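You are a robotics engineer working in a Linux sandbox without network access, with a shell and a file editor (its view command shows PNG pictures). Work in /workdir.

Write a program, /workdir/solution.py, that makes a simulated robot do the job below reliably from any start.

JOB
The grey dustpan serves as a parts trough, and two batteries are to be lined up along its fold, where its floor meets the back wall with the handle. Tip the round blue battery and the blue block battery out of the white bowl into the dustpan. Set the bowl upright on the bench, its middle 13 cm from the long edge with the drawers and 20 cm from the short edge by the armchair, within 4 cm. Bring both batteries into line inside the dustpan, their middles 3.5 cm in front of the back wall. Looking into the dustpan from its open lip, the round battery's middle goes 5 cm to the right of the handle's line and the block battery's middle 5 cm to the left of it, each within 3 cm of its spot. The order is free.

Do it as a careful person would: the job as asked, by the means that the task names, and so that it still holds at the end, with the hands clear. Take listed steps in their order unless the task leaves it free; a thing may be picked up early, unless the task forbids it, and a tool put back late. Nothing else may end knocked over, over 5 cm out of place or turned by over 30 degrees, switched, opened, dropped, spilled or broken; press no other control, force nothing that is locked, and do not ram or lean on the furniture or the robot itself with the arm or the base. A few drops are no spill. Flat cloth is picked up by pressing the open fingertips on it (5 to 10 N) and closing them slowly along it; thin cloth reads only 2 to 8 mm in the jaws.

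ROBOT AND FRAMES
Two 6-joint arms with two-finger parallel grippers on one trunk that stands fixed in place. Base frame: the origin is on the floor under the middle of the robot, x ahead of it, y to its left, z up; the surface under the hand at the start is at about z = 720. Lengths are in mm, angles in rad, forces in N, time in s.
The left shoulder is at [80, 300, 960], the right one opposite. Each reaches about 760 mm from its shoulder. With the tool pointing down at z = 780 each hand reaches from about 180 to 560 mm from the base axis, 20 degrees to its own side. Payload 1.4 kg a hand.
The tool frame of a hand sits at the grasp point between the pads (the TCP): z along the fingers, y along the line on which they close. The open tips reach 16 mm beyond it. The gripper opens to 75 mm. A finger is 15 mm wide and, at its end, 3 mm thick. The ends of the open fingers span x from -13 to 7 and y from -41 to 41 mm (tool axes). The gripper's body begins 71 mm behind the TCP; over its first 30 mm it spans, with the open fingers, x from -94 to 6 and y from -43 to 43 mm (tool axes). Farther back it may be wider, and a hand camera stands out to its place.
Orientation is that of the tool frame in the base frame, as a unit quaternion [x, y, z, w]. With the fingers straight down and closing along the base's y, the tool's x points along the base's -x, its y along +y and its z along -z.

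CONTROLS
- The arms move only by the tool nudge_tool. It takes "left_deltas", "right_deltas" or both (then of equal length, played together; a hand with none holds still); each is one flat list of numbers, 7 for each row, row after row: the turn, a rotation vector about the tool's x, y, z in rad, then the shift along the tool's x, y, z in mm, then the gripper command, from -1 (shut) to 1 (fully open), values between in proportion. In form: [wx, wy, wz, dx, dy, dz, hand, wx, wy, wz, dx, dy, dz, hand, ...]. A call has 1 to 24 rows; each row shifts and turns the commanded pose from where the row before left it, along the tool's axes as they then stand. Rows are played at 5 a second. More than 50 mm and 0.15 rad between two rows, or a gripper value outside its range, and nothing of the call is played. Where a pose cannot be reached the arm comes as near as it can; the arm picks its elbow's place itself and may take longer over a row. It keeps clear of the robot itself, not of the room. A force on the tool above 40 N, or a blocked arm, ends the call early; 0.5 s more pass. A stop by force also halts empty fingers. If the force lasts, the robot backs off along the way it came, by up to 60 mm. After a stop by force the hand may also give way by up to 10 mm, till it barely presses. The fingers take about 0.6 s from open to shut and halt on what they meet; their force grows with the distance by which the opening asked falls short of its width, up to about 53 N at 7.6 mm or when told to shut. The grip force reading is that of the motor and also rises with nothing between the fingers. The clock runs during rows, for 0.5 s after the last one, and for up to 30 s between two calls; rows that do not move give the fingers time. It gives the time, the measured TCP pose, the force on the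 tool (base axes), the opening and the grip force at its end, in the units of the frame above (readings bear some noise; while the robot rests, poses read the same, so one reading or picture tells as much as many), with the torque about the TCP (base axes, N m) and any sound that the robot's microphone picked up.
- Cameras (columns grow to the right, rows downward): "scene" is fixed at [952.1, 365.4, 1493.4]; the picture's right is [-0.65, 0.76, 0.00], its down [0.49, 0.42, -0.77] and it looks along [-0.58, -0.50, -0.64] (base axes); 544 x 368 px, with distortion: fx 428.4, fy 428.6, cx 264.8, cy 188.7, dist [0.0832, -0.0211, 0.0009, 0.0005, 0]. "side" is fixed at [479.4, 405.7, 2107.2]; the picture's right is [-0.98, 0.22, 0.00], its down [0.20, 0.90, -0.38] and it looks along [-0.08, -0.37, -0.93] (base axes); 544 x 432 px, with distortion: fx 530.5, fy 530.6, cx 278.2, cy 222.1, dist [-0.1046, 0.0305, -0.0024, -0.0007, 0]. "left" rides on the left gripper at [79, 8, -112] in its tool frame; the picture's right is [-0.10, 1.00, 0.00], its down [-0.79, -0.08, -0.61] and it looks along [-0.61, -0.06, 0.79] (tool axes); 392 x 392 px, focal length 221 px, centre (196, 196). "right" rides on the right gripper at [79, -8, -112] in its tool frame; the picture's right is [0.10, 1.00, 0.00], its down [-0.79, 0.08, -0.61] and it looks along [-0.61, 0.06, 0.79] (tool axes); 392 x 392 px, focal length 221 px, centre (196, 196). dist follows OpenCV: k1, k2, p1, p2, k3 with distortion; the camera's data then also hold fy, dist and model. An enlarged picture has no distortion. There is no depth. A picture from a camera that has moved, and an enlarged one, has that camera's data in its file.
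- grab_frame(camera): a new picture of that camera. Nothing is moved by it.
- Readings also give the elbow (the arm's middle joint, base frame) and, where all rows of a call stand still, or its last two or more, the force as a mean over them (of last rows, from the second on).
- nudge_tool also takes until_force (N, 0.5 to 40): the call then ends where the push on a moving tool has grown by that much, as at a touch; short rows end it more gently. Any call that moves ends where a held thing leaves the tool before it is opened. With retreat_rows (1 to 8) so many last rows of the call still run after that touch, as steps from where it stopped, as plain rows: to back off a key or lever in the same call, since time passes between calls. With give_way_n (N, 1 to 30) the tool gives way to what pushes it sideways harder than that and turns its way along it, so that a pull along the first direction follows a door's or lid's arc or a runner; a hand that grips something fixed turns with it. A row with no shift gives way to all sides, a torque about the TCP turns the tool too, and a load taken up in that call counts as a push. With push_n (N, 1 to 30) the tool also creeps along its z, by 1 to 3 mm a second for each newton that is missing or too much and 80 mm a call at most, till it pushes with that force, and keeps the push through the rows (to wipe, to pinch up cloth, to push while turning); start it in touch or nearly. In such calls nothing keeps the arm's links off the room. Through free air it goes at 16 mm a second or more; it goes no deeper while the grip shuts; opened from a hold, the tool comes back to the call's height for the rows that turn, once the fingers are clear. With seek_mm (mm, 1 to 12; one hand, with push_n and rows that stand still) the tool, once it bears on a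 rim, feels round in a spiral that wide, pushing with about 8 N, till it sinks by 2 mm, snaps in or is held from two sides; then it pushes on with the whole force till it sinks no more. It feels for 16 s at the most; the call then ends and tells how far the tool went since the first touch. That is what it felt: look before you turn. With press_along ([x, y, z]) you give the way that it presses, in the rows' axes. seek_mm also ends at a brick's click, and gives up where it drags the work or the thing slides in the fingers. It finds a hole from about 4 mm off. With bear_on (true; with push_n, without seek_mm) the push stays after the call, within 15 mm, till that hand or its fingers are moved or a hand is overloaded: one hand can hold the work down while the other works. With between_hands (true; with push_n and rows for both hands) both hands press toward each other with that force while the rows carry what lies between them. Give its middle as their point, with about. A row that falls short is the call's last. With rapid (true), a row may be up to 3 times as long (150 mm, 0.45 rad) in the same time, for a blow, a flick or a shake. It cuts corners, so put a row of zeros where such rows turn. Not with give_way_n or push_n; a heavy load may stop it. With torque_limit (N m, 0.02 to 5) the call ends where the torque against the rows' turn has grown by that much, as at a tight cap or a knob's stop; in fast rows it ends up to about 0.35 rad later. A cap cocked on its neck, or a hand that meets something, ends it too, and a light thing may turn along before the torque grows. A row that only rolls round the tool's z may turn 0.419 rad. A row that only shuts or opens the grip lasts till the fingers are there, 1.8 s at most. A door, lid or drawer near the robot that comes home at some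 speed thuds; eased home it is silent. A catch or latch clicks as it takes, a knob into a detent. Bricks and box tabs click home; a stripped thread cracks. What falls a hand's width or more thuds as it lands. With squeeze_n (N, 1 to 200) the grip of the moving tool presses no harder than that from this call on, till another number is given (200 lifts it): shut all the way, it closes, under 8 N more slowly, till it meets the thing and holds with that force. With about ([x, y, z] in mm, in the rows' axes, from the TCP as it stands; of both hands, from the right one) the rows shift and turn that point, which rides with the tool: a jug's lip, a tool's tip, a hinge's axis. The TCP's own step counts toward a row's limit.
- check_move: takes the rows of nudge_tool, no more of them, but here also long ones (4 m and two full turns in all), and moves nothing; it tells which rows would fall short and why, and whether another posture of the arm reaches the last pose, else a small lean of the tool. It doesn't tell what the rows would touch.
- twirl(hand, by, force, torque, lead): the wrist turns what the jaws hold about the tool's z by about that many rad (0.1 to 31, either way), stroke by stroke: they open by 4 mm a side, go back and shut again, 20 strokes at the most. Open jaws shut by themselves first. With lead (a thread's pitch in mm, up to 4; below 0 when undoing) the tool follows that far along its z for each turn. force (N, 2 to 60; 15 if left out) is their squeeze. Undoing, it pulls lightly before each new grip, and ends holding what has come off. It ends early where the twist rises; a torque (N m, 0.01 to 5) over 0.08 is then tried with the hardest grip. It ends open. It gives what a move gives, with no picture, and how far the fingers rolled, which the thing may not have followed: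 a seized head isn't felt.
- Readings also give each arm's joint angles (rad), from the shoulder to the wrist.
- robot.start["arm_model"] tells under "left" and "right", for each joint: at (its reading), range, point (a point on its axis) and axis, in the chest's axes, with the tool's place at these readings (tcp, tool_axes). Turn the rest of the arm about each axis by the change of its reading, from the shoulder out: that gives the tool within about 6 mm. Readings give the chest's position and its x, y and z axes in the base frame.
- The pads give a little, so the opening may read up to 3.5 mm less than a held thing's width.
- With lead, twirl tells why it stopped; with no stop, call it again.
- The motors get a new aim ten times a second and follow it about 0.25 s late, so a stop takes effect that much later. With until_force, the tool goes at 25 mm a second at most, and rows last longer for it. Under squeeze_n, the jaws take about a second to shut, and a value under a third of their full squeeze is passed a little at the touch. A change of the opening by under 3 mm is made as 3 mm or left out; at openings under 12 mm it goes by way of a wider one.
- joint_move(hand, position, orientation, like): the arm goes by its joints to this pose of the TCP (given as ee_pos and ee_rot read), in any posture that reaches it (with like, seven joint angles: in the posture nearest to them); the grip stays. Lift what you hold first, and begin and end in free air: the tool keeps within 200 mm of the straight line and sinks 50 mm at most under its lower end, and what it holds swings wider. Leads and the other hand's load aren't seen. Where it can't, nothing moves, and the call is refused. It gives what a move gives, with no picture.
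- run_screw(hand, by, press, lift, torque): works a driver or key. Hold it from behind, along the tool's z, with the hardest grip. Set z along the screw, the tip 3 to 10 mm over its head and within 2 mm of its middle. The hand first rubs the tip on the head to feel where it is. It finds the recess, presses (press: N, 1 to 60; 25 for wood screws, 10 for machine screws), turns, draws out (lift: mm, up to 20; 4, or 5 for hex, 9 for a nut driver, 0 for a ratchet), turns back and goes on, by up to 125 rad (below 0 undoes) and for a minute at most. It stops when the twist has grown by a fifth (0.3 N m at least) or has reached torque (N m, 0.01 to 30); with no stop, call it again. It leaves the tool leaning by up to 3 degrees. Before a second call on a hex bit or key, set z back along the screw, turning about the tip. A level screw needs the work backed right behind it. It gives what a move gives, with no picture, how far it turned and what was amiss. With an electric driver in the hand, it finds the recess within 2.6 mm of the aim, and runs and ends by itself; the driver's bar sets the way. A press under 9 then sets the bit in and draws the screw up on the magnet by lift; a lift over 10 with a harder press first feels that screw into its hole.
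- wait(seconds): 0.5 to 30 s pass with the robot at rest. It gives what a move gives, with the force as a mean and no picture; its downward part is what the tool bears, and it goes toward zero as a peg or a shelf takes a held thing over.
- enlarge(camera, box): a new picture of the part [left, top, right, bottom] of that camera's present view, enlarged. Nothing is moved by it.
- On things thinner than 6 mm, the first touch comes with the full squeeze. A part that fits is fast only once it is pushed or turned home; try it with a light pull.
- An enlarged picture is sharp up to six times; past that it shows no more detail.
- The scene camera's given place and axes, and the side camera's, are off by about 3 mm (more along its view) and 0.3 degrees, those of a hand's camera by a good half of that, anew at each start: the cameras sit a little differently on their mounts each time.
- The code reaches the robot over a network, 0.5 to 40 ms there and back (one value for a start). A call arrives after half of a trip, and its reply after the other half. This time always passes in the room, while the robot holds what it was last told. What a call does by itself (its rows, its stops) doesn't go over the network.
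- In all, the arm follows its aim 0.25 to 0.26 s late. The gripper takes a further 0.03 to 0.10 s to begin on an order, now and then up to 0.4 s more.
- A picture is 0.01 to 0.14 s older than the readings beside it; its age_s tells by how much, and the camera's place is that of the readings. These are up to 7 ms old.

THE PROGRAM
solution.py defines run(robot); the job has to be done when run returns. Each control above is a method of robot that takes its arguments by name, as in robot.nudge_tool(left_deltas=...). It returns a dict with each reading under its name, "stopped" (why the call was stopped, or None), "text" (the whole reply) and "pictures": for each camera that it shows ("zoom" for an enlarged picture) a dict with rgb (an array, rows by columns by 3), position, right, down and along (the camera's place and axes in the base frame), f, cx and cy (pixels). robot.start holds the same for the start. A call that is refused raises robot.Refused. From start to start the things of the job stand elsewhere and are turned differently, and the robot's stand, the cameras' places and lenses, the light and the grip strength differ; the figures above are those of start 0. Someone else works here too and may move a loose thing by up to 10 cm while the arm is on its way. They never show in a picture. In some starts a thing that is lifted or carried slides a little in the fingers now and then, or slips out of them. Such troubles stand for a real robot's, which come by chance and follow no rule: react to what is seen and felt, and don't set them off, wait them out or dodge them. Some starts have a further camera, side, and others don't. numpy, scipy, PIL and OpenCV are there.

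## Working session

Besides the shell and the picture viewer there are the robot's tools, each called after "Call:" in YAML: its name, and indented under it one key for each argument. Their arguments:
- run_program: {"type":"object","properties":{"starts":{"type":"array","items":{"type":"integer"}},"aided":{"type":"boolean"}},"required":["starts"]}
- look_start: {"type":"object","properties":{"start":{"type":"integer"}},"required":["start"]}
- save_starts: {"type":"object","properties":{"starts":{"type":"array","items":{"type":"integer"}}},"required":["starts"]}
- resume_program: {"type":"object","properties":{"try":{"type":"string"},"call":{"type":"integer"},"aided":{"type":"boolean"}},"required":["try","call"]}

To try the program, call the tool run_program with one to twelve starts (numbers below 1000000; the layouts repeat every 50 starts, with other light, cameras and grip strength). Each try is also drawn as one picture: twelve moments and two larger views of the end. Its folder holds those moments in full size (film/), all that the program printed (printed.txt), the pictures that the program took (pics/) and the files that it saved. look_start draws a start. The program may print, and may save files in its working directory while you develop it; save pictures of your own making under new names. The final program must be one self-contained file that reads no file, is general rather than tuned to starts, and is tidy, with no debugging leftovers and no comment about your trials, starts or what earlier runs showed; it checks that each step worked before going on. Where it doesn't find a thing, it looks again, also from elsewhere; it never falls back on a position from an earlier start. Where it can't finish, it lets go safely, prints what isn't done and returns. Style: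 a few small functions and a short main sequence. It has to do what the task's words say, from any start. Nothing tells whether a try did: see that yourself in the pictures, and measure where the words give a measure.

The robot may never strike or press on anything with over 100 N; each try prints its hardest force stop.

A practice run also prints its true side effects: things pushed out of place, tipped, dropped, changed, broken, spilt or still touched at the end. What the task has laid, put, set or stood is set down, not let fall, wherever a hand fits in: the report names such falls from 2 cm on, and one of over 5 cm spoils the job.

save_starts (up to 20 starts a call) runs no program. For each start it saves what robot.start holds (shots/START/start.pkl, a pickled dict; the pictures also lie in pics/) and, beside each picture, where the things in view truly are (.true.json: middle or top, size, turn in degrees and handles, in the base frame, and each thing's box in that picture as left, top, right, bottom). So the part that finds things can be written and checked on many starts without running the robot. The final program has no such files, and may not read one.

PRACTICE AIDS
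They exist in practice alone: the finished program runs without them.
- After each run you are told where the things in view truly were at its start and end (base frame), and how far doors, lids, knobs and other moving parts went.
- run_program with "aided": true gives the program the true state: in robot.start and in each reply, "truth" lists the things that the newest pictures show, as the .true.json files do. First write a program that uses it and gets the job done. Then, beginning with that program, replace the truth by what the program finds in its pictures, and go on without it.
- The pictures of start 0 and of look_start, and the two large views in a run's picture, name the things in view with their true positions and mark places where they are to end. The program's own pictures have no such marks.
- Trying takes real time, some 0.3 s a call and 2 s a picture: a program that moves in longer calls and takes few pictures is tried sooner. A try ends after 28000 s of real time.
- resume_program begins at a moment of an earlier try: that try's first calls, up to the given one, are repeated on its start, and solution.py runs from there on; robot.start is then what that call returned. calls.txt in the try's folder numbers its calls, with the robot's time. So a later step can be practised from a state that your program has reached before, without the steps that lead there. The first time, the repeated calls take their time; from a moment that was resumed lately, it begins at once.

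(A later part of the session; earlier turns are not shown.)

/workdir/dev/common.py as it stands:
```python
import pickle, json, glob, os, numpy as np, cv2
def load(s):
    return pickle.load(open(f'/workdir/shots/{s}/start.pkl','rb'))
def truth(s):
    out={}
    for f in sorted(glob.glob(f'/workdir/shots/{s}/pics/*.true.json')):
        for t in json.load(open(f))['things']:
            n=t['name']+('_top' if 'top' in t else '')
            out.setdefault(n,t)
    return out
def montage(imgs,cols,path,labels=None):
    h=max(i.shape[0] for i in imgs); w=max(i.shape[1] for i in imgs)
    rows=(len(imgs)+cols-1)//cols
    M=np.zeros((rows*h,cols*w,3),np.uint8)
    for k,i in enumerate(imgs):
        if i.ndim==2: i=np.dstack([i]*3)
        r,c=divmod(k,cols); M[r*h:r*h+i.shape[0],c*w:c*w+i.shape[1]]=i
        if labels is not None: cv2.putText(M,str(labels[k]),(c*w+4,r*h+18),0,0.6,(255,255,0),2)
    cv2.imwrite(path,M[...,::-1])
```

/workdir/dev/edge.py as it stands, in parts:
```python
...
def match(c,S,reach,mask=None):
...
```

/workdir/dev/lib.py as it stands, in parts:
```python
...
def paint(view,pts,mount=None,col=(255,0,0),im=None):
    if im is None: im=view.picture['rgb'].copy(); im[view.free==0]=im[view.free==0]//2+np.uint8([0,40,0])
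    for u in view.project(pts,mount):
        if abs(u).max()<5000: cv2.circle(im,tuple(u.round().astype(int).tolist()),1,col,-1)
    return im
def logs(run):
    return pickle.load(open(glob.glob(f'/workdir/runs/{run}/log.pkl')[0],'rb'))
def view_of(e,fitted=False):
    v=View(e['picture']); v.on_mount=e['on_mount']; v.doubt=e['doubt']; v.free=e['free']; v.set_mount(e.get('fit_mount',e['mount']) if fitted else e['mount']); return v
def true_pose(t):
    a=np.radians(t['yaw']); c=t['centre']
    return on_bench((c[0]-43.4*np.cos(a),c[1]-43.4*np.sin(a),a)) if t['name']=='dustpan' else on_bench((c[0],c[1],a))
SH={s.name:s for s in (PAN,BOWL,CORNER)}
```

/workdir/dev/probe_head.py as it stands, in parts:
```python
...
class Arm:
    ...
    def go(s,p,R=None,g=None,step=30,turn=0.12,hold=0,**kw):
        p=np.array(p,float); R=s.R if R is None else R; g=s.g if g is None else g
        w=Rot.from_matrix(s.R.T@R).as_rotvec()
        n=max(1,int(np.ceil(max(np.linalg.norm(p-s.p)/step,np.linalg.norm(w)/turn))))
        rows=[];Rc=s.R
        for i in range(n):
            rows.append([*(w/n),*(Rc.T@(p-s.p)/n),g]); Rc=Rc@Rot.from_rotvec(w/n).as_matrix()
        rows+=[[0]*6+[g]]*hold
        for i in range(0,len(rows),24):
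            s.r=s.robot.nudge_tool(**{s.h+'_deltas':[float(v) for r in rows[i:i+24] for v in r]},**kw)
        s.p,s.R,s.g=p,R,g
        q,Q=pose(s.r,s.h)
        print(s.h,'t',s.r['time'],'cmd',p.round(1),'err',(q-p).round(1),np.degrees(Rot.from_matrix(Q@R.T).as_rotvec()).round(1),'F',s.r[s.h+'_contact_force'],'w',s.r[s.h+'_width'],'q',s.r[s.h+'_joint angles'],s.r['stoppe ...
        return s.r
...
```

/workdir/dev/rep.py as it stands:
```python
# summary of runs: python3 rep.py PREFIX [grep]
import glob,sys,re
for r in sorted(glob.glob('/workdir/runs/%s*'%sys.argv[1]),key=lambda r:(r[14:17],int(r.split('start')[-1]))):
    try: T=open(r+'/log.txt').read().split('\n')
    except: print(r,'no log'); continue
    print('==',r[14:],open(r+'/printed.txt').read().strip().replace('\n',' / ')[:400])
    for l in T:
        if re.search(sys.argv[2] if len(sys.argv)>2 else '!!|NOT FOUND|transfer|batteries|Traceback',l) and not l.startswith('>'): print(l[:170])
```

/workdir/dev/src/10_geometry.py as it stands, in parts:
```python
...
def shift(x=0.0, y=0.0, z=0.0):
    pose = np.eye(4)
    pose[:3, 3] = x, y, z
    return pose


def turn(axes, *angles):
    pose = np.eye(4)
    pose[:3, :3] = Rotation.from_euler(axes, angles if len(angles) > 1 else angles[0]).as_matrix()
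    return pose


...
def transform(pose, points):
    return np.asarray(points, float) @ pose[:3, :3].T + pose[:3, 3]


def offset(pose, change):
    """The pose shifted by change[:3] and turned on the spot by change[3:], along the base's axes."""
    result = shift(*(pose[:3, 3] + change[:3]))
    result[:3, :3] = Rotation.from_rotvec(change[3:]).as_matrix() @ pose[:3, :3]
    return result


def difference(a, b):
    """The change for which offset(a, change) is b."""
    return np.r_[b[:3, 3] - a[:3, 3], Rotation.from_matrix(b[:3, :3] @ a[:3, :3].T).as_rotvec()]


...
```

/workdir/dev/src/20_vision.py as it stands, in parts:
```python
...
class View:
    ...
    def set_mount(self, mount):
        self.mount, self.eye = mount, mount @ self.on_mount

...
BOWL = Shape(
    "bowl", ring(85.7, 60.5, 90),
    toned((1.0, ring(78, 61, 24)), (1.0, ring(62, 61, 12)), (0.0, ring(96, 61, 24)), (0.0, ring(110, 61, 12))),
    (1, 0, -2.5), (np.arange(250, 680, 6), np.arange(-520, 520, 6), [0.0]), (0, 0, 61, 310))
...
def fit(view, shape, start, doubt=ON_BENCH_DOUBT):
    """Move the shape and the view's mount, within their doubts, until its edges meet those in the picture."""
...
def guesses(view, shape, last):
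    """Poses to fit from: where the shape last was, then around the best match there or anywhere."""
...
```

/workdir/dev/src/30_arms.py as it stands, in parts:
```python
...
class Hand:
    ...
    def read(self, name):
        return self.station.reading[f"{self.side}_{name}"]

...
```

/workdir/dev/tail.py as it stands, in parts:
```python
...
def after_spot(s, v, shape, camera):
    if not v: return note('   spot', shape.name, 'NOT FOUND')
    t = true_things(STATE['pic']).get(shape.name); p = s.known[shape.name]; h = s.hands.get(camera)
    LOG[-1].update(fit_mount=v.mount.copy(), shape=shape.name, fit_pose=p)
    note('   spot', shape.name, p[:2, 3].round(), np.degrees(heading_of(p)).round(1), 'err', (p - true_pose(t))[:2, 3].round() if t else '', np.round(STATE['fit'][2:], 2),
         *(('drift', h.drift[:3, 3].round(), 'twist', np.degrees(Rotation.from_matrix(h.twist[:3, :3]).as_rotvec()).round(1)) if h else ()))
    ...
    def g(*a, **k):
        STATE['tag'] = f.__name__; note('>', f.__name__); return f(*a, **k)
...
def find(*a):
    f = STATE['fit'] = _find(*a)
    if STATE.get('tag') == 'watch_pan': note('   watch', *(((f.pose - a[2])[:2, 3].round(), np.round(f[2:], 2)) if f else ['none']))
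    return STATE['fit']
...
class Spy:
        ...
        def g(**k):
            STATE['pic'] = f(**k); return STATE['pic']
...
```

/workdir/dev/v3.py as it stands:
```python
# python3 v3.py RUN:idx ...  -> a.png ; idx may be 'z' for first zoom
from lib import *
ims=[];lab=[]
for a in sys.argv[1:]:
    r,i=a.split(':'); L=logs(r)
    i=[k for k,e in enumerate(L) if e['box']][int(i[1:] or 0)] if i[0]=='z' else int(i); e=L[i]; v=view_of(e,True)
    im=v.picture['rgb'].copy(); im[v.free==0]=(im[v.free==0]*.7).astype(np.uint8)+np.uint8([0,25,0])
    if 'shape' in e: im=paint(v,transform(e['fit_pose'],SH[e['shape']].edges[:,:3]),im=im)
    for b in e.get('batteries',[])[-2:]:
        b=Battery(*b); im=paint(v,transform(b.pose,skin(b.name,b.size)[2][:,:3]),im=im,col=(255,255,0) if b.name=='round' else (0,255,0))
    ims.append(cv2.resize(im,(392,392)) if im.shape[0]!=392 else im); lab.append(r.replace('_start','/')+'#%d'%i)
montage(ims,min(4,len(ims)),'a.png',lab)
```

```bash
cd /workdir/dev && for s in 13 17; do grep -E "look|spot|holds" ../runs/012_start$s/log.txt | sed 's/t=-1.*//' | paste -sd' ' | sed 's/#/\n#/g' | head -16 | cut -c1-150; done; for s in 16 20 24; do python3 rep.py 012_start$s 'transfer|batteries|seen|open 0' | cut -c1-120 | uniq | head -22; done
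```

```text
#0 look left      spot bench corner [320. 496.] -0.6 err  [ 0.92  0.76 12.85] drift [0. 0. 0.] twist [0.8 2.2 0.2] 
#1 look scene      spot bowl [407.  84.] 0.0 err [5. 4.] [0.95 0.87 6.05] 
#2 look scene      spot dustpan [ 463. -301.] 89.9 err [ 3. -0.] [0.92 0.83 6.33] 
#3 look right      spot dustpan [ 468. -298.] 92.8 err [8. 3.] [0.88 0.6  4.83] drift [-0. -0.  1.] twist [-1.   3.6  0.5] 
#4 look right      spot bowl [390.  89.] 0.0 err [-12.   9.] [0.94 0.78 4.78] drift [-0.  0. -5.] twist [ 4.1  2.3 -0.9] 
#5 look right [160, 13, 266, 119]     holds True 
#6 look right      spot bowl NOT FOUND 
#7 look right      spot bowl NOT FOUND 
#8 look right      spot dustpan [ 468. -299.] 93.7 err [8. 2.] [0.9  0.61 5.27] drift [0. 0. 1.] twist [-1.7  3.8 -0.5] 
#9 look right      spot bowl [390.  92.] 0.0 err [-12.  12.] [0.95 0.8  4.66] drift [ 0.  1. -6.] twist [ 3.8  1.7 -2.1] 
#10 look right [163, 26, 261, 124]     holds True 
#11 look right      spot bowl NOT FOUND 
#12 look right      spot bowl NOT FOUND 
#13 look right      spot dustpan [ 471. -298.] 94.9 err [11.  3.] [0.91 0.59 5.19] drift [0. 1. 1.] twist [-1.3  3.8 -1.7] 
#14 look right      spot bowl [389.  92.] 0.0 err [-13.  12.] [0.95 0.8  4.7 ] drift [ 0.  1. -6.] twist [ 3.7  2.  -2.9] 

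#0 look left      spot bench corner [325. 547.] -0.7 err  [ 0.94  0.8  14.65] drift [0. 0. 0.] twist [0.8 3.3 0.1] 
#1 look scene      spot bowl [403. 196.] 0.0 err [4. 0.] [0.95 0.9  6.17] 
#2 look scene      spot dustpan [ 459. -249.] 90.0 err [-1.  2.] [0.94 0.76 6.18] 
#3 look right      spot dustpan [ 459. -239.] 90.0 err [-1. 12.] [0.86 0.61 4.77] drift [ 0.  0. -0.] twist [-2.3  2.1 -0.1] 
#4 look right      spot bowl NOT FOUND 
#5 look scene      spot bowl [403. 197.] 0.0 err [4. 1.] [0.95 0.91 6.18] 
#6 look right      spot bowl NOT FOUND 
#7 look scene      spot bowl [403. 197.] 0.0 err [4. 1.] [0.95 0.91 6.18] 
#8 look right      spot bowl NOT FOUND 
#9 look scene      spot bowl [404. 196.] 0.0 err [5. 0.] [0.95 0.91 6.17] 
#10 look right      spot bowl NOT FOUND 
#11 look right      spot dustpan [ 457. -245.] 89.3 err [-3.  7.] [0.89 0.55 5.33] drift [ 0.  0. -1.] twist [-3.3  3.  -0.2] 
#12 look scene      spot bowl [404. 196.] 0.0 err [5. 0.] [0.95 0.89 6.18] 
#13 look right      spot bowl NOT FOUND 
#14 look scene      spot bowl [403. 197.] 0.0 err [4. 1.] [0.95 0.91 6.18] 
== 012_start16 line_up: there is no room to grip a battery / line_up: there is no room to grip a battery / line_up: ther
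      open 0 -> 7.0
      open 0 -> 3.8
   batteries round 14 (62,-108|-11) s=573 block 18 (79,0|-3) s=965 true aa[  58 -107   11] bl[74  1 12]
   transfer block w 48 o 68 room 7 merit 17.2 lean 0.00 -> (35,-50|89) n 17 h 11
   seen block (75,0|-3) s=1331 true aa[  58 -107   11] bl[74  1 12]
      open 0 -> 47.8
   batteries block 18 (36,-49|-90) s=1139 round 14 (61,-109|-11) s=582 true aa[  58 -107   11] bl[ 33 -49  12]
   batteries block 18 (36,-49|-90) s=1164 round 14 (61,-109|-11) s=585 true aa[  58 -107   11] bl[ 33 -49  12]
   batteries block 18 (36,-49|-90) s=1164 round 14 (61,-108|-11) s=588 true aa[  58 -107   11] bl[ 33 -49  12]
   batteries block 18 (36,-48|-90) s=1163 round 14 (61,-108|-11) s=589 true aa[  58 -107   11] bl[ 33 -49  12]
   batteries block 18 (36,-49|-90) s=1161 round 14 (61,-108|-11) s=590 true aa[  58 -107   11] bl[ 33 -49  12]
   batteries block 18 (36,-48|-90) s=1140 round 14 (61,-108|-11) s=579 true aa[  58 -107   11] bl[ 33 -49  12]
   batteries block 18 (36,-48|-90) s=1151 round 14 (61,-108|-11) s=586 true aa[  58 -107   11] bl[ 33 -49  12]
   batteries block 18 (36,-48|-90) s=1143 round 14 (61,-108|-11) s=576 true aa[  58 -107   11] bl[ 33 -49  12]
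   batteries block 18 (36,-48|-90) s=1148 round 14 (61,-108|-11) s=575 true aa[  58 -107   11] bl[ 33 -49  12]
== 012_start20 line_up: the fingers missed the round battery / line_up: the fingers missed the round battery / line_up: 
      open 0 -> 3.2
      open 0 -> 2.8
      open 0 -> 3.8
   batteries block 18 (57,-61|-79) s=1224 round 14 (24,-7|118) s=395 true aa[22 -5 10] bl[ 55 -57  12]
   transfer block w 26 o 46 room 7 merit 11.5 lean 0.30 -> (90,-50|-90) n 5 h 11
   seen block (53,-58|-80) s=1196 true aa[22 -5 10] bl[ 55 -57  12]
      open 0 -> 25.8
   batteries block 18 (92,-51|-88) s=1152 round 14 (24,-7|118) s=399 true aa[22 -5 10] bl[ 90 -48  13]
   transfer round w 50 o 70 room -3 merit 9.0 lean 0.00 -> (35,50|89) n 8 h 11
   seen round (20,-6|118) s=276 true aa[22 -5 10] bl[ 90 -48  13]
      open 0 -> 0.0
   batteries block 18 (92,-51|-88) s=1144 round 14 (24,-7|118) s=388 true aa[22 -4 10] bl[ 91 -47  13]
   transfer round w 50 o 70 room -3 merit 9.0 lean 0.00 -> (35,50|89) n 8 h 11
   seen round (20,-6|119) s=257 true aa[22 -4 10] bl[ 91 -47  13]
      open 0 -> 0.0
   batteries block 18 (88,-52|-89) s=1138 round 14 (19,-8|119) s=379 true aa[21 -4 10] bl[ 90 -46  13]
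   transfer round w 50 o 70 room -3 merit 9.0 lean 0.00 -> (35,50|89) n 8 h 11
   seen round (19,-5|119) s=270 true aa[21 -4 10] bl[ 90 -46  13]
      open 0 -> 0.0
   batteries block 18 (87,-52|-89) s=1128 round 14 (19,-7|119) s=383 true aa[20 -4 10] bl[ 89 -47  13]
   transfer round w 50 o 70 room -3 merit 9.0 lean 0.00 -> (35,50|89) n 8 h 11
== 012_start24 line_up: stopped in row 3 (right hand): the force on the tool passed its limit at 41 N (the readings are 
      open 0 -> 6.5
      open 0 -> 5.5
   batteries block 18 (54,-34|-73) s=1293 round 14 (29,98|-151) s=463 true aa[27 99 10] bl[ 52 -31  12]
   transfer block w 48 o 68 room 7 merit 18.5 lean 0.00 -> (35,-50|-90) n 6 h 11
   seen block (50,-34|-75) s=1399 true aa[27 99 10] bl[ 52 -31  12]
      open 0 -> 47.7
   batteries block 18 (39,-53|-89) s=1300 round 14 (27,98|-151) s=440 true aa[ 26 100  10] bl[ 38 -48  12]
   transfer round w 50 o 70 room -3 merit 9.0 lean 0.00 -> (35,50|-90) n 12 h 11
   seen round (24,101|-155) s=386 true aa[ 26 100  10] bl[ 38 -48  12]
   batteries block 18 (39,-52|-89) s=1309 round 14 (28,98|-151) s=482 true aa[ 26 100  10] bl[ 38 -48  12]
   transfer round w 50 o 70 room -3 merit 9.0 lean 0.00 -> (35,50|-90) n 12 h 11
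   seen round (24,101|-155) s=366 true aa[ 26 100  10] bl[ 38 -48  12]
   batteries block 18 (14,-53|-91) s=1029 round 14 (30,97|-154) s=471 true aa[29 98 11] bl[ 16 -50  12]
   transfer block w 48 o 68 room 7 merit 16.3 lean 0.40 -> (35,-50|-90) n 4 h 11
   seen block (7,-48|-91) s=1172 true aa[29 98 11] bl[ 16 -50  12]
      open 0 -> 47.7
   batteries block 18 (42,-56|-85) s=1307 round 14 (30,97|-151) s=492 true aa[29 98 11] bl[ 42 -52  12]
   transfer round w 50 o 70 room -3 merit 9.0 lean 0.00 -> (35,50|-90) n 12 h 11
   seen round (28,77|-153) s=469 true aa[29 98 11] bl[ 42 -52  12]
   batteries block 18 (14,-57|-89) s=963 round 14 (32,96|-155) s=532 true aa[30 96 11] bl[ 16 -54  12]
   transfer block w 48 o 68 room 7 merit 16.3 lean 0.40 -> (35,-50|-90) n 4 h 11
```

```bash
cd /workdir/dev && python3 v3.py 012_start13:4 012_start13:6 012_start13:7 012_start17:4 012_start17:6 012_start16:z2 012_start20:z6 012_start24:z5; awk '/seen round/{c++} c==1' ../runs/012_start20/log.txt | head -16 | cut -c1-140;  awk '/seen round/{c++} c==1' ../runs/012_start24/log.txt | head -22 | cut -c1-140
```

```text
   seen round (20,-6|118) s=276 true aa[22 -5 10] bl[ 90 -48  13]
      r t=238.6 [ 513. -229.  800.] err [-1. -1. -8.] [0. 1. 0.] lag [-2. -0. -5.] F [ 4.  0. -1.] w 69.5 m 0.26
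      r t=239.5 [ 513. -229.  800.] err [-0. -1. -2.] [ 0.  0. -0.] lag [-2. -1. -6.] F [ 2.  1. -1.] w 69.5 m 0.26
      r t=240.6 [ 513. -229.  770.] err [ 7.  2. 17.] [ 0. -2.  0.] lag [ 5.  1. 10.] F [ 1. -0.  4.] w 69.8 m 0.27
      r t=241.9 [ 513. -229.  770.] err [ 6.  1. 16.] [-0. -2. -0.] lag [11.  2. 26.] F [-3.  0. 10.] w 69.5 m 0.27
      r t=243.1 [ 513. -229.  770.] err [ 6.  1. 15.] [-1. -2.  0.] lag [17.  3. 31.] F [-3.  0. 10.] w 69.5 m 0.27
      r t=244.2 [ 513. -229.  770.] err [ 5.  0. 15.] [-1. -1.  0.] lag [22.  3. 31.] F [2. 1. 9.] w 69.5 m 0.27
      r t=245.1 [ 513. -229.  762.] err [ 6.  0. 22.] [-0. -1.  0.] lag [26.  4. 38.] F [-2.  2. 12.] w 69.5 m 0.26
      r t=246.1 [ 513. -229.  762.] err [ 6.  0. 22.] [-0. -0.  0.] lag [26.  4. 38.] F [-3.  2. 11.] w 69.5 m 0.26
      r t=247.0 [ 513. -229.  762.] err [ 6.  0. 21.] [-0.  0.  0.] lag [26.  4. 37.] F [-3.  2. 13.] w 69.5 m 0.26
      r t=247.9 [ 513. -229.  762.] err [ 6.  0. 21.] [-0.  0.  0.] lag [26.  4. 37.] F [ 1.  2. 12.] w 69.5 m 0.26
      r t=249.1 [ 513. -229.  750.] err [ 6.  0. 33.] [-0.  0. -0.] lag [26.  4. 49.] F [-2.  1. 16.] w 69.5 m 0.26
      r t=250.0 [ 517. -229.  780.] err [ 1. -1.  5.] [ 1.  1. -0.] lag [21.  3. 21.] F [-2.  1.  5.] w 69.5 m 0.26
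      r t=250.9 [ 515. -230.  782.] err [ 2. -0.  3.] [0. 0. 0.] lag [22.  3. 19.] F [-0.  1.  4.] w 69.5 m 0.26
      r t=251.9 [ 517. -230.  790.] err [-11.  -2.  -6.] [ 0.  3. -0.] lag [ 9.  1. 10.] F [-4. -0.  3.] w 69.5 m 0.26
   touched
   seen round (24,101|-155) s=386 true aa[ 26 100  10] bl[ 38 -48  12]
      r t=195.6 [ 313. -222.  801.] err [-3. -0. -2.] [ 0. -0.  1.] lag [-1.  1. -0.] F [-3. -1.  0.] w 69.5 m 0.87
      r t=196.5 [ 313. -222.  801.] err [ 1. -1.  1.] [-0.  0. -1.] lag [ 1. -0.  1.] F [-5. -1.  2.] w 69.5 m 0.90
      r t=197.8 [ 313. -222.  771.] err [ 4.  1. 14.] [-0. -0. -1.] lag [ 4.  1. 14.] F [-2.  0. 12.] w 69.5 m 0.88
      r t=199.0 [ 313. -222.  771.] err [ 4. -0. 12.] [-1. -0. -0.] lag [ 8.  1. 27.] F [-2.  2. 22.] w 69.3 m 0.88
      r t=199.9 [ 313. -222.  771.] err [ 4. -0. 12.] [-1. -1.  0.] lag [12.  0. 28.] F [ 1.  4. 24.] w 69.3 m 0.88
      r t=200.8 [ 313. -222.  771.] err [ 3. -0. 12.] [-1. -1.  0.] lag [15. -0. 28.] F [-0.  5. 24.] w 69.3 m 0.87
      r t=201.8 [ 313. -222.  763.] err [ 1. -1. 19.] [-1. -0.  0.] lag [16. -1. 35.] F [-2.  4. 30.] w 69.3 m 0.87
      r t=202.7 [ 313. -222.  763.] err [ 1. -1. 18.] [-1. -0.  0.] lag [17. -3. 34.] F [-2.  5. 31.] w 69.3 m 0.87
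      r t=203.7 [ 313. -222.  763.] err [ 0. -1. 18.] [-0. -0.  0.] lag [17. -4. 34.] F [-2.  4. 31.] w 69.3 m 0.87
      r t=204.6 [ 313. -222.  763.] err [ 0. -1. 18.] [-0. -0.  0.] lag [18. -5. 34.] F [-2.  3. 30.] w 69.3 m 0.87
  !! glide stopped in row 3 (right hand): the force on the tool passed its limit at 41 N (the readings are from after the stop); the command
  !! touch_down stopped in row 3 (right hand): the force on the tool passed its limit at 41 N (the readings are from after the stop); the co
   recovered left
      r t=207.3 [ 311. -225.  846.] err [ -2.   0. -13.] [ 1.  0. -0.] lag [ -2.   0. -13.] F [ 0. -0. -2.] w 69.5 m 0.77
   recovered right
> line_up
      open 75 -> 74.7
      r t=211.4 [ 413. -172.  909.] err [ 3. -2.  9.] [ 0. -1. -1.] lag [ 1. -2. -4.] F [-4. -3. -0.] w 74.7 m 0.37
#25 look right  t=-1 bow(409,334,751|-66,0) dus(410,-208,752|90,0) aa (310,-225,730|118,90) blo(458,-213,732|-90,90)
   spot dustpan [ 409. -248.] 91.1 err [-1.  3.] [0.88 0.64 5.35] drift [ 0. -0.  3.] twist [-0.2  1.2 -0.9]
#26 look right [107, 0, 300, 193] t=-1 bow(409,334,751|-66,0) dus(410,-208,752|90,0) aa (310,-225,730|118,90) blo(458,-213,732|-90,90)
```

View /workdir/dev/a.png

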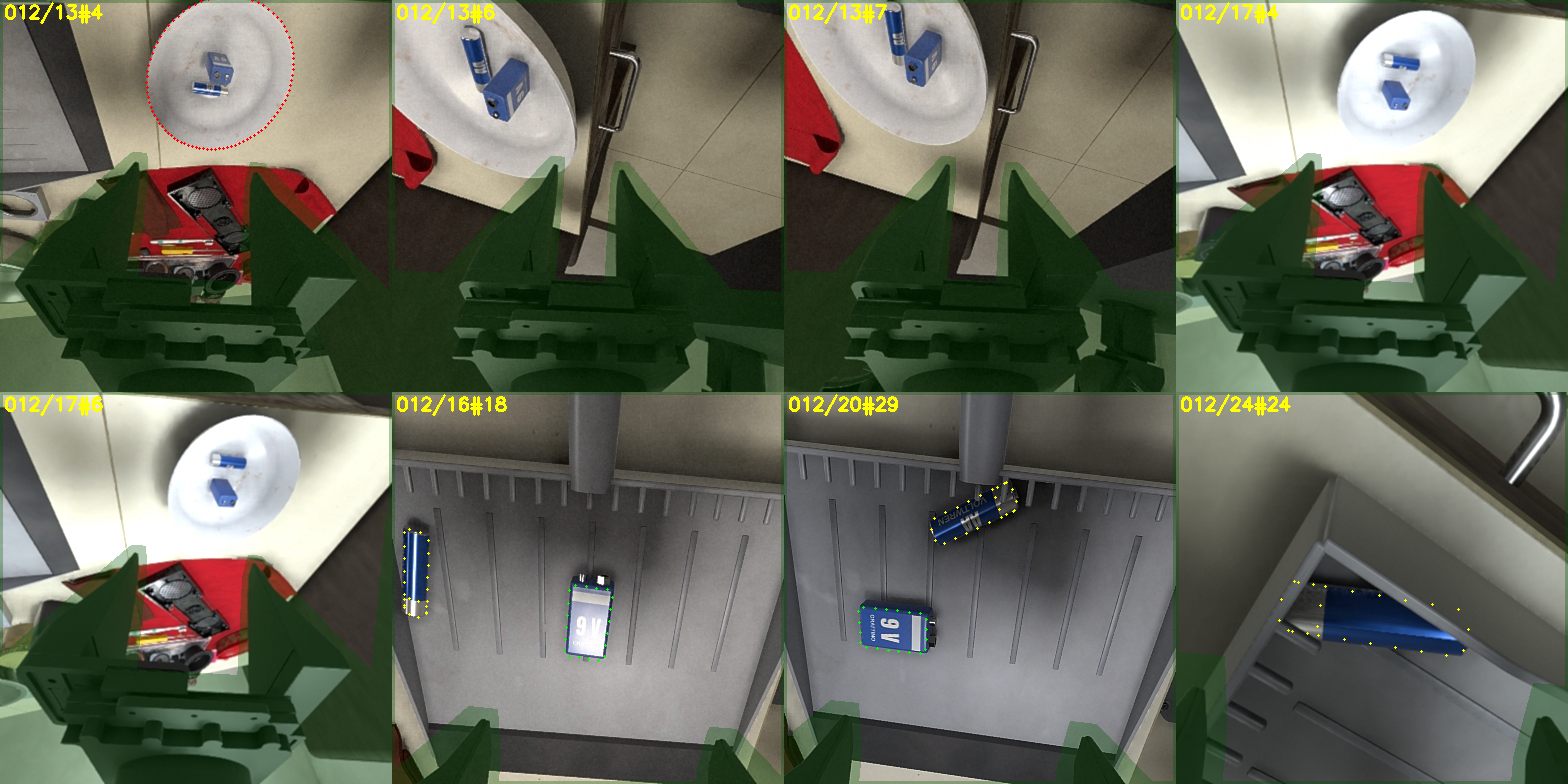

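```bash
cd /workdir/dev && cat > t13.py <<'EOF'
# refit all logged views in which the shape was not found
from lib import *
import re
for r in sorted(glob.glob('/workdir/runs/01[12]*')):
    T=open(r+'/log.txt').read().split('\n'); L=None; n=0
    for i,l in enumerate(T):
        if 'NOT FOUND' in l:
            n+=1
            if n>3: break
            k=int(re.match(r'#(\d+)',[x for x in T[:i] if x.startswith('#')][-1]).group(1)); L=L or logs(r.split('/')[-1]); e=L[k]; v=view_of(e)
            name=l.split('spot ')[1].split(' NOT')[0]; sh=SH[name]; last=e['known'].get(name)
            if last is None: print(r[14:],k,name,'no last'); continue
            f=fit(v,sh,last); g=find(v,sh,last)
            print(r[14:],k,name,np.round(f[2:],2),(f.pose-true_pose(e['truth'][name]))[:2,3].round(),'find',g and np.round(g[2:],2))
EOF
python3 t13.py; cat t7.py | head -30
```

```text
011_start11 5 bowl [0.3  0.3  6.31] [-1.  8.] find None
011_start11 25 dustpan [0.92 0.17 4.31] [5. 2.] find None
011_start12 26 dustpan [0.92 0.18 4.32] [-5.  6.] find None
011_start7 31 dustpan [0.9  0.14 4.92] [3. 7.] find None
012_start13 6 bowl [0.12 0.24 6.17] [-13.  10.] find None
012_start13 7 bowl [0.25 0.12 6.27] [-13.   3.] find None
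012_start13 11 bowl [0.18 0.28 5.93] [-13.  24.] find None
012_start17 4 bowl [0.22 0.15 5.53] [  9. -16.] find None
012_start17 6 bowl [0.25 0.15 5.91] [  8. -15.] find None
012_start17 8 bowl [0.23 0.12 6.4 ] [  4. -13.] find None
012_start18 27 dustpan [0.83 0.16 4.46] [-5.  3.] find None
012_start21 23 dustpan [0.88 0.12 4.08] [3. 2.] find None
012_start24 31 dustpan [0.78 0.05 4.52] [1. 1.] find None
012_start24 40 dustpan [0.78 0.03 4.52] [1. 2.] find None
from lib import *
import time
class St: pass
t0=time.time()
ims=[];lab=[]
for s in range(40):
    d=load(s); T=true_places(truth(s)); st=St(); st.reading=d; H={k:Hand(st,k) for k in('left','right')}
    cam='right'; sh=PAN
    v=View(d['pictures'][cam],H[cam].pose,(4,.04))
    for h in H.values():
        for b in h.bodies(): v.hide(b)
    p=T['dustpan']
    f=find(v,sh,(p[0]+np.arange(-120,121,10),p[1]+np.arange(-120,121,10),p[2]+np.arange(-.4,.41,.08)))
    if f is None: print(s,None); ims.append(paint(v,transform(on_bench(p),sh.edges[:,:3]))); lab.append(s); continue
    e=difference(on_bench(p),f.pose); m=difference(v.mount,f.mount)
    print(s,e[:2].round(),np.degrees(e[5]).round(1),'mount',m[:3].round(),np.degrees(m[3:]).round(1),np.round(f[2:],2))
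    if np.hypot(*e[:2])>20: ims.append(paint(v,transform(f.pose,sh.edges[:,:3]),f.mount)); lab.append(s)
montage(ims[:8],4,'a.png',lab)
print(time.time()-t0)
```

```bash
cd /workdir/dev && cat > t14.py <<'EOF'
from lib import *
ims=[];lab=[]
for r,k in (('011_start11',5),('012_start13',6),('012_start13',7),('012_start17',4)):
    e=logs(r)[k]; v=view_of(e); last=e['known']['bowl']; T=true_pose(e['truth']['bowl'])
    g=list(guesses(v,BOWL,last))
    im=paint(v,transform(last,BOWL.edges[:,:3])); im=paint(v,transform(g[1],BOWL.edges[:,:3]),im=im,col=(0,255,0)); im=paint(v,transform(T,BOWL.edges[:,:3]),im=im,col=(0,0,255))
    best=max((fit(v,BOWL,shift(x,y)@T) for x in range(-45,46,15) for y in range(-45,46,15)),key=lambda f:f.matched)
    print(r,k,np.round(best[2:],2),(best.pose-T)[:2,3].round(),(difference(v.mount,best.mount)*(1,1,1,57,57,57)).round(1))
    im=paint(v,transform(best.pose,BOWL.edges[:,:3]),best.mount,im=im,col=(255,255,0))
    ims.append(im); lab.append(r)
montage(ims,4,'a.png',lab)
EOF
python3 t14.py
```

```text
011_start11 5 [0.9  0.58 6.11] [ 0. 12.] [ 0.3  0.1 -3.1 -0.4  3.7  0. ]
012_start13 6 [0.58 0.53 6.49] [ 6. 34.] [ 0.2 -0.1 -2.7 -0.7  4.  -0.1]
012_start13 7 [0.81 0.69 6.1 ] [-6. 26.] [ 0.4  0.1 -3.7 -0.7  5.4 -0. ]
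012_start17 4 [0.51 0.06 6.17] [-23.  27.] [ 0.1 -0.2  2.  -0.2  1.5 -0.1]
```

View /workdir/dev/a.png

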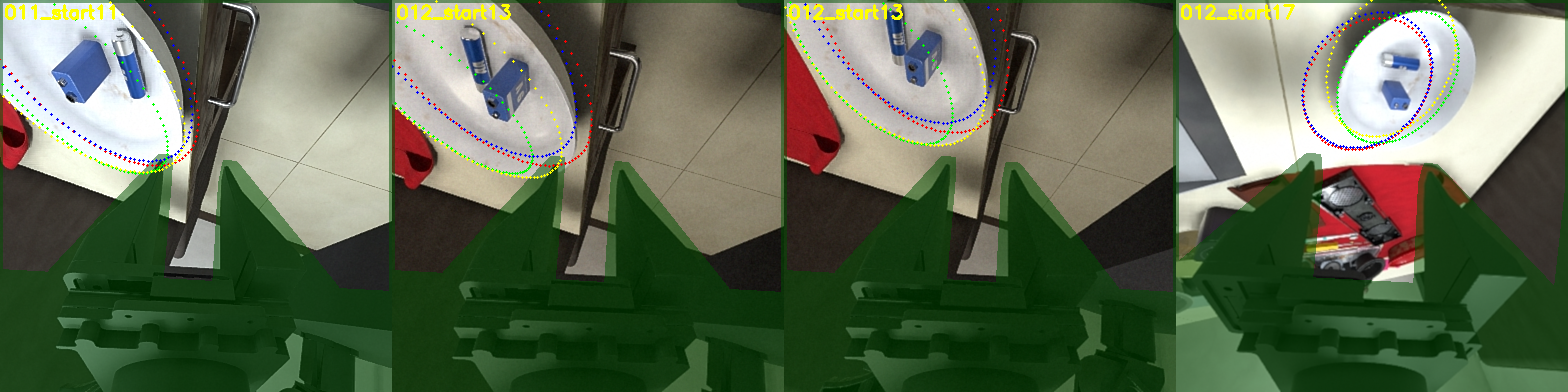

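```bash
cd /workdir/dev && cat > t15.py <<'EOF'
# true hand errors in logged views: fit mount with the thing fixed at its true pose
from lib import *
rows=[]
for r in sorted(glob.glob('/workdir/runs/01[12]*')):
    L=logs(r.split('/')[-1])
    for k,e in enumerate(L):
        if e['camera'] not in('left','right') or e.get('shape') not in('dustpan','bowl') or e['shape'] not in e['truth']: continue
        side=e['camera']; R=e['reading']; rp=shift(*R[side+'_ee_pos']); rp[:3,:3]=Rotation.from_quat(R[side+'_ee_rot']).as_matrix()
        T=true_pose(e['truth'][e['shape']]); v=view_of(e)
        if e['shape']=='bowl': T=shift(*T[:3,3]); m=shift(*(T-e['fit_pose'])[:3,3])@e['fit_mount']
        else: m=T@np.linalg.inv(e['fit_pose'])@e['fit_mount']
        v.set_mount(m); v.doubt=np.repeat((15,.06),3)
        f=fit(v,SH[e['shape']],T,(.7,.7,.1,.001,.001,.005))
        if f.matched>.75: rows.append(dict(run=r[14:],start=int(r.split('start')[-1]),k=k,side=side,shape=e['shape'],read=rp,true=f.mount,q=np.array(R[side+'_joint angles']),on_mount=e['on_mount']))
pickle.dump(rows,open('errs.pkl','wb')); print(len(rows))
for s in (13,20):
  for x in rows:
    if x['start']==s and x['side']=='right' and x['k']<32 and (x['run'][:3]=='012'):
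        d=difference(x['read'],x['true']); az=x['q'][0]; Rz=turn('z',-az)[:3,:3]
        print(s,x['k'],x['shape'][:4],x['q'].round(1),'d',(Rz@d[:3]).round(),'arm',np.degrees(Rz@d[3:]).round(1),'tool',np.degrees(x['read'][:3,:3].T@d[3:]).round(1))
EOF
python3 t15.py; python3 -c "
from common import load
d=load(0)['arm_model']['right']
for k,v in d.items(): print(k,v)"
```

```text
333
13 3 dust [ 0.3  0.6  0.   1.3  1.2  1.6 -1.3] d [-5. -2.  1.] arm [-3.3  2.1 -3.3] tool [-1.1  3.7  3.3]
13 4 bowl [0.8 0.6 0.  1.2 1.1 1.6 0.8] d [  2. -13.  -6.] arm [-2.1  4.3  0.4] tool [ 4.3  1.9 -1.1]
13 8 dust [ 0.3  0.6  0.   1.2  1.4  1.5 -1.3] d [ 1. -2.  1.] arm [-2.8  3.6 -2.8] tool [-2.7  3.4  3.2]
13 9 bowl [0.8 0.5 0.  1.2 1.1 1.6 0.8] d [  0. -15.  -6.] arm [-2.3  3.9  1.4] tool [ 4.   1.3 -2.3]
13 13 dust [ 0.3  0.6  0.   1.2  1.3  1.5 -1.3] d [-1. -2.  1.] arm [-3.1  3.  -2.9] tool [-2.1  3.6  3.2]
13 14 bowl [0.8 0.6 0.  1.2 1.1 1.6 0.8] d [  1. -16.  -7.] arm [-2.2  3.9  2.3] tool [ 3.8  1.6 -3. ]
13 18 dust [ 0.3  0.6  0.   1.2  1.4  1.5 -1.3] d [-5. -6.  0.] arm [-2.2  2.3 -3.8] tool [-1.5  2.5  4.1]
13 19 bowl [0.8 0.6 0.  1.2 1.1 1.6 0.8] d [  1. -16.  -7.] arm [-2.4  4.1  3. ] tool [ 3.9  1.7 -3.6]
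13 23 dust [ 0.3  0.6  0.   1.2  1.4  1.5 -1.3] d [-5. -7.  0.] arm [-2.1  2.3 -3.7] tool [-1.6  2.4  3.9]
13 24 bowl [0.8 0.6 0.  1.2 1.1 1.6 0.8] d [  0. -17.  -7.] arm [-2.5  4.1  3.8] tool [ 3.9  1.7 -4.4]
13 28 dust [ 0.3  0.7  0.   1.1  1.4  1.5 -1.3] d [-1. -4.  1.] arm [-2.6  3.4 -2.9] tool [-2.6  3.2  3.2]
13 29 bowl [0.8 0.6 0.  1.2 1.1 1.6 0.9] d [  1. -19.  -6.] arm [-2.2  4.2  4.6] tool [ 3.6  2.1 -5.1]
20 3 dust [ 0.4  0.7  0.   1.2  1.2  1.6 -1.2] d [0. 3. 0.] arm [-2.1  0.3  0.8] tool [ 0.5  2.  -1. ]
20 4 bowl [0.7 0.6 0.  1.3 0.9 1.5 0.7] d [ 0. -6. -4.] arm [-2.1  1.6  0.7] tool [ 2.3  0.2 -1.5]
20 6 bowl [ 1.   0.6  0.   1.8  0.2  1.5 -0.6] d [-0. -7. -3.] arm [-1.9  1.8  0. ] tool [ 0.2  2.4 -0.9]
20 10 dust [ 0.3  0.6  0.   1.2  1.2  1.5 -1.2] d [ 2. -6.  3.] arm [-0.1  0.8  1.2] tool [-0.9  0.3 -1.2]
20 11 bowl [0.6 0.7 0.  1.  1.1 1.6 0.6] d [ 1. -7. -4.] arm [-1.6  1.6  0.8] tool [ 1.9  0.6 -1.3]
20 20 dust [ 0.4  0.7  0.   1.2  1.2  1.6 -1.2] d [3. 1. 1.] arm [-1.6  0.6  0.9] tool [ 0.   1.7 -1. ]
20 22 dust [0.2 0.9 0.  1.2 0.7 1.6 0. ] d [-1. -3.  2.] arm [-0.9  1.   0.8] tool [ 0.6  1.  -1.1]
20 24 dust [ 0.4  0.7  0.   1.2  1.2  1.6 -1.2] d [2. 1. 0.] arm [-1.7  0.5  0.9] tool [ 0.2  1.7 -1. ]
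20 26 dust [ 0.2  0.8  0.   1.3  1.   1.5 -1.8] d [ 2. -3.  3.] arm [-0.3  0.7  1.4] tool [-0.8  0.1 -1.3]
20 28 dust [ 0.4  0.6  0.   1.2  1.1  1.6 -1.2] d [3. 1. 1.] arm [-1.9  0.5  0.8] tool [ 0.2  1.8 -1.1]
20 30 dust [ 0.2  0.8  0.   1.3  1.   1.5 -1.8] d [ 3. -3.  3.] arm [-0.3  0.7  1.3] tool [-0.8  0.1 -1.3]
at [-0.00454, 0.4667, 0.0, 1.62822, 1.04179, 1.57656, -0.00524]
range [[-2.58309, 3.01942], [-1.53589, 2.05949], [0.0, 0.0], [0.03491, 3.05433], [-1.53589, 1.53589], [0.03491, 3.10669], [-2.05949, 2.05949]]
point [[60.0, -300.0, -40.9], [80.0, -300.1, 0.0], [80.0, -300.1, 0.0], [198.8, -300.6, 235.8], [440.9, -301.7, 165.1], [480.8, -301.9, 91.3], [441.4, -301.9, 55.8]]
axis [[0.0, 0.0, 1.0], [0.0046, 1.0, 0.0], [0.0, 0.0, 0.0], [0.0046, 1.0, 0.0], [0.0046, 1.0, 0.0], [-1.0, 0.0046, -0.0049], [0.0048, -0.0058, -1.0]]
slides [False, False, False, False, False, False, False]
tcp [398.1, -302.7, -75.4]
tool_axes [[-1.0, -0.0007, -0.0048], [-0.0007, 1.0, -0.0058], [0.0048, -0.0058, -1.0]]
```

```bash
cd /workdir/dev && cat > t16.py <<'EOF'
from lib import *
rows=pickle.load(open('errs.pkl','rb')); AM=load(0)['arm_model']
def jac(side,q,tcp):
    m=AM[side]; T=np.eye(4); J=[]
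    for i in range(7):
        p=np.array(m['point'][i])+(0,0,960); a=np.array(m['axis'][i],float)
        if not a.any(): continue
        aw=T[:3,:3]@a; pw=transform(T,p); J.append(np.r_[np.cross(aw,tcp-pw),aw])
        T=T@shift(*p)@offset(np.eye(4),np.r_[0,0,0,a*(q[i]-m['at'][i])])@shift(*-p)
    return np.array(J).T
res={}
from itertools import groupby
for key in sorted({(x['run'],x['side']) for x in rows}):
    X=[x for x in rows if (x['run'],x['side'])==key]
    for x in X:
        x['d']=difference(x['read'],x['true']); x['J']=jac(x['side'],x['q'],x['read'][:3,3])
        x['F']={'tool':x['read'][:3,:3],'arm':turn('z',x['q'][0])[:3,:3],'preroll':(x['read']@turn('z',-x['q'][6]))[:3,:3]}
    for i in range(1,len(X)):
        a,b=X[i-1],X[i]
        if abs(a['q'][6]-b['q'][6])<.4: continue
        P={'zero':np.zeros(6)}
        for k in a['F']:
            M=b['F'][k]@a['F'][k].T; P[k]=np.r_[M@a['d'][:3],M@a['d'][3:]]
        W=np.r_[[1/3]*3,[1/.012]*3]
        A=np.vstack([x['J']*W[:,None] for x in X[:i]]+[np.eye(6)/.03]); y=np.r_[np.concatenate([x['d']*W for x in X[:i]]),np.zeros(6)]
        P['joints']=b['J']@np.linalg.lstsq(A,y,rcond=None)[0]
        for k,p in P.items():
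            e=b['d']-p; Rz=b['F']['arm'].T; res.setdefault(k,[]).append(np.r_[Rz@e[:3],np.degrees(Rz@e[3:])])
for k,v in res.items(): v=np.array(v); print(k,len(v),'rms',np.sqrt((v**2).mean(0)).round(1),'max',abs(v).max(0).round(1),'mean',v.mean(0).round(1))
EOF
python3 t16.py
```

```text
zero 175 rms [4.1 6.1 4.5 1.7 2.1 1.8] max [19.9 19.4 14.   5.   4.6  4.6] mean [-0.2 -2.8  0.1 -0.4  0.8 -0.3]
tool 175 rms [6.4 7.4 5.1 2.3 2.4 1.9] max [25.5 24.8 15.1  7.4  7.5  8.8] mean [-1.2 -2.9 -0.1 -0.2  0.7  0. ]
arm 175 rms [4.6 6.3 4.9 1.1 1.4 2. ] max [24.1 18.1 12.7  3.   6.   8.4] mean [-0.1 -0.8  0.4  0.1 -0.2  0.1]
preroll 175 rms [5.4 6.5 5.  1.9 1.6 2.2] max [24.  16.2 15.3  9.2  7.9  9.1] mean [ 0.6 -0.4  0.1  0.2 -0.1  0.1]
joints 175 rms [3.6 4.8 3.2 0.8 1.  1.5] max [21.8 14.2  9.9  2.3  2.8  5.7] mean [ 0.3 -0.6  0.8  0.1  0.   0. ]
```

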